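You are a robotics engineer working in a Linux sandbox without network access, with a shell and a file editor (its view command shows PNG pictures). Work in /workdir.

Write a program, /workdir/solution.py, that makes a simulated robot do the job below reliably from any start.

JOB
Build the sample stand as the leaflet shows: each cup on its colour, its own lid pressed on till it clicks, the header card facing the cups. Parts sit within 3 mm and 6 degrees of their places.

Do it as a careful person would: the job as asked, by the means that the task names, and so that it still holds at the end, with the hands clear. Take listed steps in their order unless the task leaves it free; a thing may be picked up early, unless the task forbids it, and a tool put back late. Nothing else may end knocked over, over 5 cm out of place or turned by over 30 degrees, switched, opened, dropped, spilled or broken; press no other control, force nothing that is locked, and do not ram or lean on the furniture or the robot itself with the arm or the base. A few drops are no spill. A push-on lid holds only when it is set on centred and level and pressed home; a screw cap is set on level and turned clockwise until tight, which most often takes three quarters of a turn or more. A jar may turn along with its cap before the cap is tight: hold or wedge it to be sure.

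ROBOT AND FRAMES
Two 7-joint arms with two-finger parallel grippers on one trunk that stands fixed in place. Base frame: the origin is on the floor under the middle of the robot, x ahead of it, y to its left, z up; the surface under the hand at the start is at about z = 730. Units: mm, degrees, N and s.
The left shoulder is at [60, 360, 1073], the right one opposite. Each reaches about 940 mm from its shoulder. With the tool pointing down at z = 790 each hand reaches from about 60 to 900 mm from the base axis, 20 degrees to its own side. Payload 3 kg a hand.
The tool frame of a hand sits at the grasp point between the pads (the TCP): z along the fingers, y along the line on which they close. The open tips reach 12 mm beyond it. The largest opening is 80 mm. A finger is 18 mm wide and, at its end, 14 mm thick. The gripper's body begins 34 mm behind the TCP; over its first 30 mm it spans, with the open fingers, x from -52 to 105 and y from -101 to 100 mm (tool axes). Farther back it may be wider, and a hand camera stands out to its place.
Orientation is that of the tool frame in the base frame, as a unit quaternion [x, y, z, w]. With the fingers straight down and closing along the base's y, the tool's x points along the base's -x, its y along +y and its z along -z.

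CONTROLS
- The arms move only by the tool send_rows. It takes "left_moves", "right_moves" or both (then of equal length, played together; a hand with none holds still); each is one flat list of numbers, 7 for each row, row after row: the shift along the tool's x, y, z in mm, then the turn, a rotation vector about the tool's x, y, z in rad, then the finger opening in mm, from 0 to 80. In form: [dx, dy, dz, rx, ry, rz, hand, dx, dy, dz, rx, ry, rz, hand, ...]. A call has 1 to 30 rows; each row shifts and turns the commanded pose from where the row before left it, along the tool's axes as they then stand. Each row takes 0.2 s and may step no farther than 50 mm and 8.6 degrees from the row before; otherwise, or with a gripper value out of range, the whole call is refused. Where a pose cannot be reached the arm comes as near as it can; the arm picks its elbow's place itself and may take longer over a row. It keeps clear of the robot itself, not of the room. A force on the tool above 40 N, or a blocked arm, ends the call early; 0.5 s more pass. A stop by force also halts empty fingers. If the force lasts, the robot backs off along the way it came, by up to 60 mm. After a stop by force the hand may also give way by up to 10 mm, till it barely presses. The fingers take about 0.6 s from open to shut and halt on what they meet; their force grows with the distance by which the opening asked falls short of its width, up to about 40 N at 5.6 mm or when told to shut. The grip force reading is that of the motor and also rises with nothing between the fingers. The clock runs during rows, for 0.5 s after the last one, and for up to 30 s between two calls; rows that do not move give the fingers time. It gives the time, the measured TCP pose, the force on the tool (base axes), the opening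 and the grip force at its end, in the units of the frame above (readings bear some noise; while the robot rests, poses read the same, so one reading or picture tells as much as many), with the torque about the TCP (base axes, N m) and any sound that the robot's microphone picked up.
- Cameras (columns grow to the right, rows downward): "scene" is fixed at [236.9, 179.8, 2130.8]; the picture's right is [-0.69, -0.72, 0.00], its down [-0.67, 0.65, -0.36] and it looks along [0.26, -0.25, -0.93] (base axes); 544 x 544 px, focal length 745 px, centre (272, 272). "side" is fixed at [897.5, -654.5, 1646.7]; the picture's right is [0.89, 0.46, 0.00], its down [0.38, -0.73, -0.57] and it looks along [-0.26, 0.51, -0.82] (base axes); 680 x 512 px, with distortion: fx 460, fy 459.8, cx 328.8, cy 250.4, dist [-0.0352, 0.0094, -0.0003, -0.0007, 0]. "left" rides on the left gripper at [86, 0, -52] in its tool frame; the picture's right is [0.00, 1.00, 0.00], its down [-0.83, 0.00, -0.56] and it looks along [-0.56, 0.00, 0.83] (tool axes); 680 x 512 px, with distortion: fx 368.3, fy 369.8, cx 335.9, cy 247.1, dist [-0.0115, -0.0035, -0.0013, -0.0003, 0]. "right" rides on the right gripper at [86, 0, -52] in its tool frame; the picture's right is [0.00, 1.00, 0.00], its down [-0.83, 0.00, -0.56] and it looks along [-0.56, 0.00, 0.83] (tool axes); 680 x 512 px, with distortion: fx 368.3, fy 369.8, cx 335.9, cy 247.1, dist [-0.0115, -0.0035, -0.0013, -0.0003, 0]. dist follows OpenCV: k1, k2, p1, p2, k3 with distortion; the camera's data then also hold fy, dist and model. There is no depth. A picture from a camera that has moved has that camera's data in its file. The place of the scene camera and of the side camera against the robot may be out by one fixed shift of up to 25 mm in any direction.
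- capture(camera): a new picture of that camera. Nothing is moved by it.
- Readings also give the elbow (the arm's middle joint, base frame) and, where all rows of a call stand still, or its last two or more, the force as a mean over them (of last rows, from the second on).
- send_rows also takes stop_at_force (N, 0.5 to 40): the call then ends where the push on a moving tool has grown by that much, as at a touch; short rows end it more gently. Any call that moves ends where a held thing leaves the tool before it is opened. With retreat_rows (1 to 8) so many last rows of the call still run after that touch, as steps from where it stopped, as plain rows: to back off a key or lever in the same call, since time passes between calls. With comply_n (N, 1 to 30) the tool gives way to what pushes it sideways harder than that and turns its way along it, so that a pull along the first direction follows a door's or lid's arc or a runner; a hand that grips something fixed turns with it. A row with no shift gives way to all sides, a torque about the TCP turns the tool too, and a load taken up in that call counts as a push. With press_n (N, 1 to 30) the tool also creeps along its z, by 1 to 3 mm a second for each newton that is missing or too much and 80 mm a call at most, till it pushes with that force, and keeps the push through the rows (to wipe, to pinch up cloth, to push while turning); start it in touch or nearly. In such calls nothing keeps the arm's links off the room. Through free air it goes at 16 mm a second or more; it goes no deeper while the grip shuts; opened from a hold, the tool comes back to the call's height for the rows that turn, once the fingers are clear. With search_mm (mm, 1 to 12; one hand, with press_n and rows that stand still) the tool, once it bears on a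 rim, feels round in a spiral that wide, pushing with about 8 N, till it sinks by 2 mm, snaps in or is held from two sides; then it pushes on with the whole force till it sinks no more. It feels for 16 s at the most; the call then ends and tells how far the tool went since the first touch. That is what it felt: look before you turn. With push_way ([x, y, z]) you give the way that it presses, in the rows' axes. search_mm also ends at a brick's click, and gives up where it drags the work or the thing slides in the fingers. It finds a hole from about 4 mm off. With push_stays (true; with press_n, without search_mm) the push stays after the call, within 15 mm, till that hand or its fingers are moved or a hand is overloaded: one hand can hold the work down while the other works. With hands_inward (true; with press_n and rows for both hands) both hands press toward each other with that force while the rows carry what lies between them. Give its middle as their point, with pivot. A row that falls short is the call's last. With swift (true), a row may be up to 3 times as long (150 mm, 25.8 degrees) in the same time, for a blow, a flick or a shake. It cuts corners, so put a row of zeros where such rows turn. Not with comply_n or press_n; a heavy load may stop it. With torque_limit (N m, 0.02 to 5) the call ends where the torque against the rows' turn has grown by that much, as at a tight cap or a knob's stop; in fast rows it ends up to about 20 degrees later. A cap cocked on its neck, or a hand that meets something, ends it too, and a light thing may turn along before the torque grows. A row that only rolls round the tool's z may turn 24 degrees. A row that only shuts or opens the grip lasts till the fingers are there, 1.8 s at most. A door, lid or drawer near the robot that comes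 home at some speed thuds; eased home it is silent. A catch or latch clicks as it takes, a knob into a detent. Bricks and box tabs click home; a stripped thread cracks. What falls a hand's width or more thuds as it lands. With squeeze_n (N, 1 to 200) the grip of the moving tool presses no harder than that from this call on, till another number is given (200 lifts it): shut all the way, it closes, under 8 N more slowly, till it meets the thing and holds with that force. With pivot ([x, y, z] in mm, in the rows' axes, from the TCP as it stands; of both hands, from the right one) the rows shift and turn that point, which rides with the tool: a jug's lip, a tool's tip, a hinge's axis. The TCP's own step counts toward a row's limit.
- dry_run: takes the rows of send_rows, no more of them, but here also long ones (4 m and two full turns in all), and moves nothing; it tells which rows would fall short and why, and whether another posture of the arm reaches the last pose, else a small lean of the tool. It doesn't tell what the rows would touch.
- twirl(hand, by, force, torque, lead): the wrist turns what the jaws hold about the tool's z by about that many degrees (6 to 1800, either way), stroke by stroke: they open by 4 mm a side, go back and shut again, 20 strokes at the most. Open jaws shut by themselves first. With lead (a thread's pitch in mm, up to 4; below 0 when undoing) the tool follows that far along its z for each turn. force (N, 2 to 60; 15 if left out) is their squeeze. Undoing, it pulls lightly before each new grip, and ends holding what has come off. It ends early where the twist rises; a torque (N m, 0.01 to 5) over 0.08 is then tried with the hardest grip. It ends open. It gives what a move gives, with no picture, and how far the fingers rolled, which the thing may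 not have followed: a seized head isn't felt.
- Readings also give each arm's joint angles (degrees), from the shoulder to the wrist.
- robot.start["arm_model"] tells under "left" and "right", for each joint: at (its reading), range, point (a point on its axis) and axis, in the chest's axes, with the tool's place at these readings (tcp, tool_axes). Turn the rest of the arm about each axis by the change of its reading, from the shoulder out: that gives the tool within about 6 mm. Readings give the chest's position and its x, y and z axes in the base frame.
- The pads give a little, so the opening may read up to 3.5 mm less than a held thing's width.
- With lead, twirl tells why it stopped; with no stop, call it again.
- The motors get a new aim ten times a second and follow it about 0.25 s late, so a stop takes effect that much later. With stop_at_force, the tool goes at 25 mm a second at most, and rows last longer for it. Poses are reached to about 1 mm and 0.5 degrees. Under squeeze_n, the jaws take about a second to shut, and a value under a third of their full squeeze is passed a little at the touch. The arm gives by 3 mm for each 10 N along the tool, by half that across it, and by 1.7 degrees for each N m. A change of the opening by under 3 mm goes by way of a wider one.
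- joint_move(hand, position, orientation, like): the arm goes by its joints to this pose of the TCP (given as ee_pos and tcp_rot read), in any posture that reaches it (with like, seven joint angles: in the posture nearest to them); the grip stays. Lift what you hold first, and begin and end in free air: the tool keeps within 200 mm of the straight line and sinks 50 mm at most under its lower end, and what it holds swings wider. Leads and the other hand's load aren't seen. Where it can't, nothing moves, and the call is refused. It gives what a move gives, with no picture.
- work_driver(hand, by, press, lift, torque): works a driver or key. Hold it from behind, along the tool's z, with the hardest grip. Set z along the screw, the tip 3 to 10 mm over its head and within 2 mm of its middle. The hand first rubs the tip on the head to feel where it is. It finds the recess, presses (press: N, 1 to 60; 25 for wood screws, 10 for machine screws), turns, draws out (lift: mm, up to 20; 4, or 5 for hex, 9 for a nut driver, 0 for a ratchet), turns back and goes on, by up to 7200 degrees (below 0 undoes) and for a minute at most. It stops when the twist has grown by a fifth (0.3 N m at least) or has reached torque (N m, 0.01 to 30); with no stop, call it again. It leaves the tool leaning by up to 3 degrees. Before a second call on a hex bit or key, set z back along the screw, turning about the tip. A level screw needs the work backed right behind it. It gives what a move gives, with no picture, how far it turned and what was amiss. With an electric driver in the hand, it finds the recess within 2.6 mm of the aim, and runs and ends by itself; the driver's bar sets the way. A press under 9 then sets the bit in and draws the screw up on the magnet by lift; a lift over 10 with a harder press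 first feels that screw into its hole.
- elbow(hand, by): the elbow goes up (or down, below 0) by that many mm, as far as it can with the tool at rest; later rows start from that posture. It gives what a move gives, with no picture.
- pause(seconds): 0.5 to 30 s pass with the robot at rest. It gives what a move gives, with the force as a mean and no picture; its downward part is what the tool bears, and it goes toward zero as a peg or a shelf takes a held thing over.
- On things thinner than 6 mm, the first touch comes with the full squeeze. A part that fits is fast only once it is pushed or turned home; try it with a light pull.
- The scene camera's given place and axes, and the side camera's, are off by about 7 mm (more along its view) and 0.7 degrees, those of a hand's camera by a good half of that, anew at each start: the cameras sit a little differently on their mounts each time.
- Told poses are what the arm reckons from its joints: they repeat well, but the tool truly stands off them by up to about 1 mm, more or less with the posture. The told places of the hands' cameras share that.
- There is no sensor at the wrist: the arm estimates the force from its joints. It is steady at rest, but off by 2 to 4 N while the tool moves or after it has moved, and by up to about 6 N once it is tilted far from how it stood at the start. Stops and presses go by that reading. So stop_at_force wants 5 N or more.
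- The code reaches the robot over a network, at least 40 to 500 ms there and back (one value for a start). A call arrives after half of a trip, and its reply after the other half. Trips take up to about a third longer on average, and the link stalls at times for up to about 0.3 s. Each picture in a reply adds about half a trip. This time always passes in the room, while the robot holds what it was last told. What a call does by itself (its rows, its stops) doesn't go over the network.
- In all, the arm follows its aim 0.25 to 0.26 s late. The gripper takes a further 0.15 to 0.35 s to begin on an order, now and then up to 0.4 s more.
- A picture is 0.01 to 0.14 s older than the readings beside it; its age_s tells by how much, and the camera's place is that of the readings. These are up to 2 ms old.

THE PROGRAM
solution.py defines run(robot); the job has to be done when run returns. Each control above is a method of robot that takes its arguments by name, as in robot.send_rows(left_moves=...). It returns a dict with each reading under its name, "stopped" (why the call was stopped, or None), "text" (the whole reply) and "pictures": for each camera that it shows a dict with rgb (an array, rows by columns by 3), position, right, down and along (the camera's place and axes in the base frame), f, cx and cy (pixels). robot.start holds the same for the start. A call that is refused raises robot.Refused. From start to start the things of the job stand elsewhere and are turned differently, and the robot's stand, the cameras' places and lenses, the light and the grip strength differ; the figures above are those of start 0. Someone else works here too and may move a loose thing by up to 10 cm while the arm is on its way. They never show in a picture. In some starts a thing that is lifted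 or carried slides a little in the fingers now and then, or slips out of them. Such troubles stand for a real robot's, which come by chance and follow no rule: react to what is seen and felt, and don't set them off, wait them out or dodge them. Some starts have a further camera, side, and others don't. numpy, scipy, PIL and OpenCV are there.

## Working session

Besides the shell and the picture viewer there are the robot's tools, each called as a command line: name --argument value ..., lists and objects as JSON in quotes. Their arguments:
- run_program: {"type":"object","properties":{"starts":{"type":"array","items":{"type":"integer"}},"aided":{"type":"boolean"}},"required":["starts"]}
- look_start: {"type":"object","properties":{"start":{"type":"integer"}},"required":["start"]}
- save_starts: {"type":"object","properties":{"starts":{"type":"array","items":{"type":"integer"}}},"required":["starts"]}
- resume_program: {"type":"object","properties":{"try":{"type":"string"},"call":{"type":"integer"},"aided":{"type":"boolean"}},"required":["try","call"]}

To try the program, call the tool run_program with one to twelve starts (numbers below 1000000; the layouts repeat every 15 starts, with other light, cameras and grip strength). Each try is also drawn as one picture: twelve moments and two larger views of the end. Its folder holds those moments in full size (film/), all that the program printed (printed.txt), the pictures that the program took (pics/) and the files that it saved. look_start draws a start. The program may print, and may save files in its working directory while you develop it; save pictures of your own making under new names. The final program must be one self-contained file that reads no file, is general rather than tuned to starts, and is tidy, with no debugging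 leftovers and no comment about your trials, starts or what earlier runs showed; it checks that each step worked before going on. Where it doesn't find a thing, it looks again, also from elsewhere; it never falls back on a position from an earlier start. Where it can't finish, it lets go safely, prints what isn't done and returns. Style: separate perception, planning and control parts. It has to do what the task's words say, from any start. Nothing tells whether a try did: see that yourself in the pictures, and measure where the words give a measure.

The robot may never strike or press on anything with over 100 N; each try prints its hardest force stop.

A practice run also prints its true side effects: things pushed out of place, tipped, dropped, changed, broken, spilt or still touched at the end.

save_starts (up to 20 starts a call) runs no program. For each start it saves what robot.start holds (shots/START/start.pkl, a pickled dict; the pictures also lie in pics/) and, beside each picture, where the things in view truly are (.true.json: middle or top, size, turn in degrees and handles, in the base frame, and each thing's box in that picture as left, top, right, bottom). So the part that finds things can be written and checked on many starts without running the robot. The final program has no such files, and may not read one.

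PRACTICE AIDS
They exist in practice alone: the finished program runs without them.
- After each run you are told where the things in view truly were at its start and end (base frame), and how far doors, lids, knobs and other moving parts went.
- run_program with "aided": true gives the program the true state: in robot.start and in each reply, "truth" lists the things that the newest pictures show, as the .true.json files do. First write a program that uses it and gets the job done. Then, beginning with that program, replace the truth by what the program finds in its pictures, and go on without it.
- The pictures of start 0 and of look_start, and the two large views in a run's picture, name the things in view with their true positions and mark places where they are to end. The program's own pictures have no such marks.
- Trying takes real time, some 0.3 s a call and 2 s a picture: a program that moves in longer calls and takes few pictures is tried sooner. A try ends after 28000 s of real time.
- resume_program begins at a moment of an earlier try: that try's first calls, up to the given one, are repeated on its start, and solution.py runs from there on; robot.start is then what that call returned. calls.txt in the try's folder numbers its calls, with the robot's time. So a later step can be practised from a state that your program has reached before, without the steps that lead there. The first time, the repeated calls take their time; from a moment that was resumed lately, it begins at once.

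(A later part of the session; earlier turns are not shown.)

```bash
cd /workdir; wc -l src/*.py; cat dev/build.sh; cat src/a_geom.py src/b_parts.py
```

```text
   263 src/a_geom.py
   207 src/b_parts.py
   344 src/c_vision.py
   240 src/d_detect.py
   520 src/e_plan.py
   174 src/f_control.py
   467 src/g_job.py
   176 src/h_steps.py
  2391 total
#!/bin/bash
# build.sh [extra dev file]: concatenates the modules
cd /workdir; cat src/[a-y]_*.py > dev/core.py
if [ -n "$1" ]; then cat dev/core.py "$@" > solution.py; else cp dev/core.py solution.py; fi
python3 -m py_compile solution.py
"""Builds the cup sample stand: uprights, shelf, pegs, cups, lids and header card.

Units are mm, degrees, N and s. A pose is a 4 x 4 matrix in the robot's base frame.
"""
import itertools
import re
from collections import Counter
from contextlib import suppress
from dataclasses import dataclass, replace
from functools import cached_property

import cv2
import numpy as np
from scipy import ndimage, sparse
from scipy.spatial.transform import Rotation


# ======================================================================================
# Geometry
# ======================================================================================

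UP = np.array([0.0, 0.0, 1.0])


def shift(x=0.0, y=0.0, z=0.0):
    pose = np.eye(4)
    pose[:3, 3] = x, y, z
    return pose


def turn(axis, degrees):
    a, b = {'x': (1, 2), 'y': (2, 0), 'z': (0, 1)}[axis]
    c, s = np.cos(np.radians(degrees)), np.sin(np.radians(degrees))
    pose = np.eye(4)
    pose[a, a], pose[a, b], pose[b, a], pose[b, b] = c, -s, s, c
    return pose


def flat(x, y, z, yaw=0.0):
    return shift(x, y, z) @ turn('z', yaw)


def raised(pose, height):
    return shift(z=height) @ pose


def at_least(pose, z):
    """A pose, raised to a height if it lies lower."""
    return raised(pose, max(0.0, z - pose[2, 3]))


def twist(v):
    """The pose of a shift v[:3] with a rotation vector v[3:] in degrees."""
    pose = shift(*v[:3])
    pose[:3, :3] = cv2.Rodrigues(np.radians(np.asarray(v[3:], float)))[0]
    return pose


def untwist(pose):
    return np.r_[pose[:3, 3], Rotation.from_matrix(pose[:3, :3]).as_rotvec(degrees=True)]


def inverse(pose):
    return np.linalg.inv(pose)


def apply(pose, points):
    return np.asarray(points, float) @ pose[:3, :3].T + pose[:3, 3]


def yaw_of(pose):
    return np.degrees(np.arctan2(pose[1, 0] - pose[0, 1], pose[0, 0] + pose[1, 1]))


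def tilt_of(pose):
    return np.degrees(np.arccos(np.clip(pose[2, 2], -1, 1)))


def levelled(pose):
    return flat(*pose[:3, 3], yaw_of(pose))


def wrap(degrees, period=360.0):
    return (degrees + period / 2) % period - period / 2


def gap(a, b):
    """Distance and angle between two poses."""
    v = untwist(inverse(a) @ b)
    return np.linalg.norm(v[:3]), np.linalg.norm(v[3:])


def ring(radius, z, count, x=0.0, y=0.0):
    angles = np.arange(count) * 2 * np.pi / count
    return np.c_[x + radius * np.cos(angles), y + radius * np.sin(angles), np.full(count, z)]


def lattice(xs, ys, zs):
    return np.array(list(itertools.product(xs, ys, zs)), float)


class Convex:
    """A convex solid: the points p with normals @ p <= offsets."""

    def __init__(self, normals, offsets, corners):
        self.normals, self.offsets = np.array(normals, float), np.array(offsets, float)
        self.corners = np.array(corners, float)

    @classmethod
    def box(cls, xs, ys, zs):
        lo, hi = np.array([sorted(xs), sorted(ys), sorted(zs)]).T
        return cls(np.r_[np.eye(3), -np.eye(3)], np.r_[hi, -lo], lattice(xs, ys, zs))

    @classmethod
    def cone(cls, x, y, zs, radii, outer=False, sides=24):
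        """A cut cone as a prism, drawn inside the circle or, with outer, round it."""
        around = ring(1, 0, sides)[:, :2]
        r0, r1 = np.array(radii) * (1.0 if outer else np.cos(np.pi / sides))
        slope = (r1 - r0) / (zs[1] - zs[0])
        scale = 1 / np.hypot(1, slope)
        normals = np.r_[np.c_[around, np.full(sides, -slope)] * scale, [[0, 0, 1], [0, 0, -1]]]
        offsets = np.r_[(around @ [x, y] + r0 - slope * zs[0]) * scale, zs[1], -zs[0]]
        corners = np.vstack([ring(r, z, sides, x, y) for r, z in zip(radii, zs)])
        return cls(normals, offsets, corners)

    def moved(self, pose):
        normals = self.normals @ pose[:3, :3].T
        return Convex(normals, self.offsets + normals @ pose[:3, 3], apply(pose, self.corners))

    def crossing(self, points, rays, grow):
        """The stretch of t in which points + t * rays lies in the solid, grown by so much."""
        room = self.offsets + grow - points @ self.normals.T
        rate = rays @ self.normals.T
        t = room / np.where(np.abs(rate) < 1e-9, 1e-9, rate)
        leaving = rate > -1e-9
        return np.where(leaving, -np.inf, t).max(1), np.where(leaving, t, np.inf).min(1)

    def distance(self, points):
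        """A lower bound of the distance from the solid, below zero inside it."""
        return (points @ self.normals.T - self.offsets).max(-1)


class Shape:
    """A thing's solids with their hollows, and the edges and colours that a picture shows of it.
    It looks the same after a turn by its period (0 if it is round), and stands so high above the table.
    A doubtful share of its patches of colour may look wrong, and it may lean by its slack about its x."""

    def __init__(self, spacing=2.0, period=360, stand=0.0):
        self.spacing, self.period, self.stand = spacing, period, stand
        self.doubtful, self.slack = 0.0, 0.0
        self.solids, self.cones, self.tubes, self.patches, self.marks = [], [], [], [], []
        self.points, self.tangents = np.zeros((0, 3)), np.zeros((0, 3))

    def paint(self, tint, spots, wanted=True):
        """Spots that show this tint or, if it is not wanted, anything else."""
        self.patches.append((tint, np.array(list(spots), float), wanted))

    def mark(self, tint, point, area):
        """A patch of colour by which the thing can be picked out."""
        self.marks.append((tint, np.array(point, float), area))

    def solid(self, body, *hollows):
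        self.solids.append((body, hollows))

    def line(self, a, b):
        a, b = np.array(a, float), np.array(b, float)
        length = np.linalg.norm(b - a)
        count = max(2, int(length / self.spacing + 0.37))
        inset = min(1.2, length / 4) / length
        self.points = np.r_[self.points, a + np.linspace(inset, 1 - inset, count)[:, None] * (b - a)]
        self.tangents = np.r_[self.tangents, np.tile((b - a) / length, (count, 1))]

    def outline(self, xs, ys, zs):
        """The edges of a box, or of a rectangle where one of the spans is a single value."""
        for a, b in itertools.combinations(itertools.product(xs, ys, zs), 2):
            if np.count_nonzero(np.subtract(a, b)) == 1:
                self.line(a, b)

    def circle(self, x, y, z, radius, count=48):
        self.points = np.r_[self.points, ring(radius, z, count, x, y)]
        self.tangents = np.r_[self.tangents, np.cross([0, 0, 1], ring(1, 0, count))]

    def cone(self, zs, radii, *hollows):
        self.solid(Convex.cone(0, 0, zs, radii), *hollows)
        self.cones.append((zs, radii))

    def tube(self, z, radius, thickness):
        """A rolled rim."""
        core = Shape()
        core.circle(0, 0, z, radius, 56)
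        self.tubes.append((core, thickness))

    def edges(self, eye):
        """Edge points and tangents, with the silhouettes of round bodies as seen from the eye, and which
        of them belong to a rim: those run so that the bright rim is always on the same side."""
        points, tangents = [self.points], [self.tangents]
        for core, thickness in self.tubes:
            across = np.cross(core.tangents, eye - core.points)
            across *= thickness / np.linalg.norm(across, axis=1, keepdims=True)
            points += [core.points + across, core.points - across]
            tangents += [core.tangents, -core.tangents]
        first, last = len(self.points), sum(map(len, points))
        for (z0, z1), (r0, r1) in self.cones:
            level = r0 + (r1 - r0) / (z1 - z0) * (eye[2] - z0)
            spread = np.arccos(np.clip(level / max(np.hypot(*eye[:2]), 1e-6), -1, 1))
            for angle in np.arctan2(eye[1], eye[0]) + np.array([spread, -spread]):
                a, b = (np.array([r * np.cos(angle), r * np.sin(angle), z]) for r, z in ((r0, z0), (r1, z1)))
                steps = np.linspace(0.15, 0.85, max(2, int((z1 - z0) / self.spacing + 0.37)))
                points.append(a + steps[:, None] * (b - a))
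                tangents.append(np.tile((b - a) / np.linalg.norm(b - a), (len(steps), 1)))
        index = np.arange(sum(map(len, points)))
        return np.vstack(points), np.vstack(tangents), (index >= first) & (index < last)

    def faces(self, points, eye):
        """Which points on or by the shape the eye sees, and not at a grazing angle."""
        rays = (eye - points) / np.linalg.norm(eye - points, axis=1, keepdims=True)
        return ~self.hides(points, eye, -0.4) & (self.distance(points + 6 * rays) > 2.2)

    def hides(self, points, eye, grow=-0.08):
        """Which of the points (in the shape's frame) lie behind the shape for the eye."""
        rays = eye - points
        hidden = np.zeros(len(points), bool)
        for body, hollows in self.solids:
            enter, leave = body.crossing(points, rays, grow)
            enter, leave = np.maximum(enter, 0), np.minimum(leave, 1)
            hit = np.flatnonzero((enter < leave) & ~hidden)
            for hollow in hollows:
                first, last = hollow.crossing(points[hit], rays[hit], -grow)
                hit = hit[(first > enter[hit]) | (last < leave[hit])]
            hidden[hit] = True
        return hidden

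    def distance(self, points):
        return np.min([body.distance(points) for body, _ in self.solids], axis=0)

    def corners(self):
        return np.vstack([body.corners for body, _ in self.solids] + [core.points for core, _ in self.tubes])


class Group(Shape):
    """Shapes that are fixed to each other, given as (shape, pose) pairs."""

    def __init__(self, members):
        super().__init__()
        self.members, self.doubtful = members, 0.3 if len(members) > 1 else 0.0
        for shape, pose in members:
            for body, hollows in shape.solids:
                self.solid(body.moved(pose), *(hollow.moved(pose) for hollow in hollows))
            for tint, point, area in shape.marks:
                self.mark(tint, apply(pose, point), area)
        for shape, pose in members:
            for tint, spots, wanted in shape.patches:
                spots = apply(pose, spots)
                spots = spots[~self.hides(spots, np.array([0, 0, 3000]), -0.4)]
                if wanted and tint != 'table' and len(spots) > 4:
                    self.paint(tint, spots)

    def edges(self, eye):
        found = []
        for shape, pose in self.members:
            points, tangents, rims = shape.edges(apply(inverse(pose), eye))
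            found.append((apply(pose, points), tangents @ pose[:3, :3].T, rims))
        return [np.concatenate(column) for column in zip(*found)]

# ======================================================================================
# The kit: each part's shape in its own frame, with z up from its underside
# ======================================================================================

COLOURS = ('yellow', 'green', 'red', 'blue', 'black')
DOT_X = dict(zip(COLOURS, (-132.15, -74.05, -11.25, 55.3, 124.6)))
DOT_RADIUS = dict(zip(COLOURS, (18.9, 20.7, 22.8, 23.4, 23.9)))
HOLE_RADIUS = dict(zip(COLOURS, (18.1, 19.9, 22.0, 22.7, 23.3)))
CUP_HEIGHT = dict(zip(COLOURS, (42.0, 47.0, 50.0, 56.0, 64.0)))
CUP_RADIUS = dict(zip(COLOURS, (20.4, 22.7, 25.0, 26.4, 28.0)))
CUP_FOOT = dict(zip(COLOURS, (15.0, 16.85, 18.7, 19.5, 20.1)))
LID_RADIUS = dict(zip(COLOURS, (21.9, 24.2, 26.7, 27.9, 29.5)))
LID_HEIGHT, LID_SKIRT, LID_OVERLAP = 13.9, 5.2, 4.0
BASE_TOP, ROW_Y, MORTISE_X, MORTISE_FLOOR = 21.9, -6.95, 175.95, 10.2
SLOT_Y, SLOT_FLOOR = 34.1, 10.0
SHOULDER, UPRIGHT_HEIGHT, CROSS_HOLE_Z = 27.6, 54.7, 42.1
SHELF_THICKNESS = 8.8
SHELF_TOP = MORTISE_FLOOR + SHOULDER + SHELF_THICKNESS
PEG_SIDE, PEG_HALF = 8.8, 27.9
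CARD_HEIGHT, CARD_BAND, CARD_SEAT = 114.5, 57.0, 6.1
HOLDER_HALF, HOLDER_TOP = 25.0, 21.0


def span(half, middle=0.0):
    return middle - half, middle + half


def base_shape():
    shape = Shape(4.0)
    pockets = [(span(9.5, x), span(24.5, ROW_Y), MORTISE_FLOOR) for x in span(MORTISE_X)]
    pockets.append((span(80.85), span(2.95, SLOT_Y), SLOT_FLOOR))
    shape.outline(span(197.85), span(46.85), (BASE_TOP,))
    for colour in COLOURS:
        shape.circle(DOT_X[colour], ROW_Y, BASE_TOP, DOT_RADIUS[colour])
        shape.paint(colour, ring(DOT_RADIUS[colour] - 5, BASE_TOP, 8, DOT_X[colour], ROW_Y))
        if colour != 'black':
            shape.mark(colour, (DOT_X[colour], ROW_Y, BASE_TOP), np.pi * DOT_RADIUS[colour] ** 2)
    shape.paint('wood', lattice(range(-180, 181, 30), (-39, 25, 42), [BASE_TOP]))
    shape.spacing = 2.0
    for xs, ys, _ in pockets:
        shape.outline(xs, ys, (BASE_TOP,))
    shape.solid(Convex.box(span(197.85), span(46.85), (0, BASE_TOP)),
                *(Convex.box(xs, ys, (floor, BASE_TOP + 3)) for xs, ys, floor in pockets))
    return shape


def shelf_shape():
    shape = Shape(3.0)
    faces, through = (0, SHELF_THICKNESS), (-3, SHELF_THICKNESS + 3)
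    shape.outline(span(194.85), span(28.9), faces)
    hollows = []
    for x in span(MORTISE_X):
        shape.outline(span(10.0, x), span(11.5), faces)
        hollows.append(Convex.box(span(10.0, x), span(11.5), through))
    for colour in COLOURS:
        for z in faces:
            shape.circle(DOT_X[colour], 0, z, HOLE_RADIUS[colour], 40)
        hollows.append(Convex.cone(DOT_X[colour], 0, through, [HOLE_RADIUS[colour]] * 2, outer=True))
        shape.mark('shaded mat', (DOT_X[colour], 0, SHELF_THICKNESS / 2), 0.9 * np.pi * HOLE_RADIUS[colour] ** 2)
    shape.solid(Convex.box(span(194.85), span(28.9), faces), *hollows)
    webs = [-157, -104, -44, 22, 90, 157]
    shape.paint('shelf', lattice(webs, (-24, -12, 0, 12, 24), [SHELF_THICKNESS]))
    shape.paint('shelf', lattice(span(184), span(21), [SHELF_THICKNESS]))
    shape.paint('shelf', np.vstack([ring(HOLE_RADIUS[c] - 6, 6, 6, DOT_X[c]) for c in COLOURS]), False)
    shape.paint('shelf', np.r_[lattice(webs, span(37), [0]), lattice(span(205), (-15, 0, 15), [0])], False)
    return shape


def upright_shape():
    shape = Shape(1.8, 180)
    thick, foot, tenon = 8.8, 23.75, 10.85
    profile = [(-foot, 0), (foot, 0), (foot, SHOULDER), (tenon, SHOULDER), (tenon, UPRIGHT_HEIGHT),
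               (-tenon, UPRIGHT_HEIGHT), (-tenon, SHOULDER), (-foot, SHOULDER)]
    for a, b in zip(profile, profile[1:] + profile[:1]):
        shape.line((-thick, *a), (thick, *a))
        for x in span(thick):
            shape.line((x, *a), (x, *b))
    for y in span(tenon):
        shape.outline(span(5.3), (y,), span(5.25, CROSS_HOLE_Z))
    shape.solid(Convex.box(span(thick), span(foot), (0, SHOULDER)))
    shape.solid(Convex.box(span(thick), span(tenon), (0, UPRIGHT_HEIGHT)),
                Convex.box(span(5.3), span(tenon + 3), span(5.25, CROSS_HOLE_Z)))
    shape.paint('wood', lattice(span(6.5), (-21, -15, 15, 21), [SHOULDER]))
    shape.paint('wood', lattice(span(6.5), (-8, 0, 8), [UPRIGHT_HEIGHT]))
    shape.paint('wood', np.r_[lattice(span(thick), (-20, 0, 20), [5]), lattice(span(6), span(foot), [5])])
    shape.paint('table', np.r_[lattice(span(15), (-20, 0, 20), [0]), lattice(span(6), span(30), [0])])
    shape.mark('wood', (0, 0, 25), 1700)
    return shape


def peg_shape():
    shape = Shape(1.3, 180)
    half, nose, straight = PEG_SIDE / 2, 3.2, PEG_HALF - 3.1
    for x, z in itertools.product((-1, 1), repeat=2):
        shape.line((x * half, -straight, half + z * half), (x * half, straight, half + z * half))
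        for y in (-1, 1):
            shape.line((x * half, y * straight, half + z * half), (x * nose, y * PEG_HALF, half + z * nose))
    for y in span(PEG_HALF):
        shape.outline(span(nose), (y,), span(nose, half))
    shape.solid(Convex.box(span(half), span(straight), (0, PEG_SIDE)))
    shape.solid(Convex.box(span(nose), span(PEG_HALF), span(nose, half)))
    shape.paint('peg', lattice(span(2), range(-24, 25, 6), [PEG_SIDE]))
    shape.paint('table', np.r_[lattice(span(11), (-24, -12, 0, 12, 24), [0]), lattice(span(2), span(34), [0])])
    shape.mark('peg', (0, 0, half), 620)
    return shape


def cup_wall(colour, z):
    """The radius of a cup's wall at a height."""
    return np.interp(z, (0, CUP_HEIGHT[colour] - 2.5), (CUP_FOOT[colour], CUP_RADIUS[colour] - 1.4))


def cup_shape(colour):
    shape = Shape(2.5, 0)
    height, radius = CUP_HEIGHT[colour], CUP_RADIUS[colour]
    for z in (0, 0.355 * height, 0.662 * height):
        shape.circle(0, 0, z, cup_wall(colour, z), 40)
    shape.tube(height - 0.9, radius - 0.95, 0.95)
    shape.cone((0, height - 2.5), (CUP_FOOT[colour], cup_wall(colour, height)))
    shape.paint('paper', np.r_[ring(radius - 3.5, height, 16), ring(radius / 2, height, 6)])
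    shape.paint('ink' if colour == 'black' else colour, ring(cup_wall(colour, 0.18 * height), 0.18 * height, 24))
    shape.paint('table', ring(radius + 8, 0, 16))
    shape.mark('paper', (0, 0, height - 2), np.pi * radius ** 2)
    return shape


def lid_shape(colour):
    shape = Shape(2.5, 0)
    radius = LID_RADIUS[colour]
    neck, crown = radius - 3.45, radius - 4.15
    for z, r in ((0, radius), (LID_SKIRT, radius), (LID_SKIRT, neck), (LID_HEIGHT, crown)):
        shape.circle(0, 0, z, r, 56)
    shape.cone((0, LID_SKIRT), (radius, radius))
    shape.cone((LID_SKIRT, LID_HEIGHT), (neck, crown))
    shape.paint(colour, np.r_[ring(crown - 1.5, LID_HEIGHT, 16), ring(crown / 2, LID_HEIGHT, 6)])
    shape.paint('table', ring(radius + 6, 0, 16))
    shape.mark(colour, (0, 0, LID_HEIGHT / 2), np.pi * radius ** 2)
    return shape


def card_shape():
    """The header card; its print faces -y."""
    shape = Shape(3.0, stand=CARD_SEAT)
    shape.slack = 2.0
    size = span(79.7), span(2.5), (0, CARD_HEIGHT)
    shape.outline(*size)
    shape.line((-79.7, -2.5, CARD_BAND), (79.7, -2.5, CARD_BAND))
    shape.solid(Convex.box(*size))
    shape.paint('teal', lattice(range(-75, 76, 25), [-2.5], (CARD_BAND + 4, CARD_HEIGHT - 4)))
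    shape.paint('pale', lattice(range(-75, 76, 25), [-2.5], (CARD_BAND - 5, 34)))
    shape.paint('teal', lattice(span(87), [-2.5], (65, 85, 105)), False)
    shape.paint('wood', lattice((-34, -17, 0, 17, 34), (-15, -8), [HOLDER_TOP - CARD_SEAT]))
    shape.mark('teal', (0, -2.5, (CARD_BAND + CARD_HEIGHT) / 2), 11000)
    shape.mark('wood', (0, -14, 10), 3000)
    return shape


def holder_shape():
    """The wooden foot in which the card stands at first."""
    shape = Shape(2.5)
    blocks = [(span(HOLDER_HALF), (0, CARD_SEAT))] + [((y * 3.0, y * 19.0), (CARD_SEAT, HOLDER_TOP)) for y in (-1, 1)]
    for ys, zs in blocks:
        shape.outline(span(39.9), ys, zs)
        shape.solid(Convex.box(span(39.9), ys, zs))
    return shape


def finger_shape(opening):
    """The two fingers in the tool frame, with the edges that the hand's own camera sees."""
    shape = Shape(1.0)
    front, tip, heel = 9.6, 9.4, -4.8
    for side in (-1, 1):
        face, inner, back, outer = (side * (opening / 2 + y) for y in (-0.5, 2.5, 8.85, 13.6))
        shape.line((front, inner, tip), (front, back, tip))
        shape.line((front, back, tip - 1), (front, back, heel))
        shape.line((front, outer, tip - 2), (front, outer, heel))
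        shape.line((-front, inner, heel), (-front, back, heel))
        shape.line((-front, back, heel), (front, back, heel))
        shape.solid(Convex.box(span(9.8), (face, outer + side), (heel - 0.5, 11)))
        shape.solid(Convex.box(span(11), (back - side, side * (opening / 2 + 27)), (-36, heel)))
    return shape


@dataclass(eq=False)
class Thing:
    """A part with the pose at which it was last seen, or None while that is not known. Its seat is its pose on
    the base once it is mounted. It was last brought to the tried seat; the way out is the shift that frees it there."""
    kind: str
    shape: Shape
    colour: str = ''
    pose: np.ndarray = None
    seat: np.ndarray = None
    tried_seat: np.ndarray = None
    way_out: np.ndarray = None

    def __post_init__(self):
        corners = self.shape.corners()
        self.centre = (corners.min(0) + corners.max(0)) / 2
        self.radius = np.linalg.norm(corners - self.centre, axis=1).max()

    def __str__(self):
        return f'{self.colour} {self.kind}'.strip()

    @property
    def middle(self):
        return apply(self.pose, self.centre)
```

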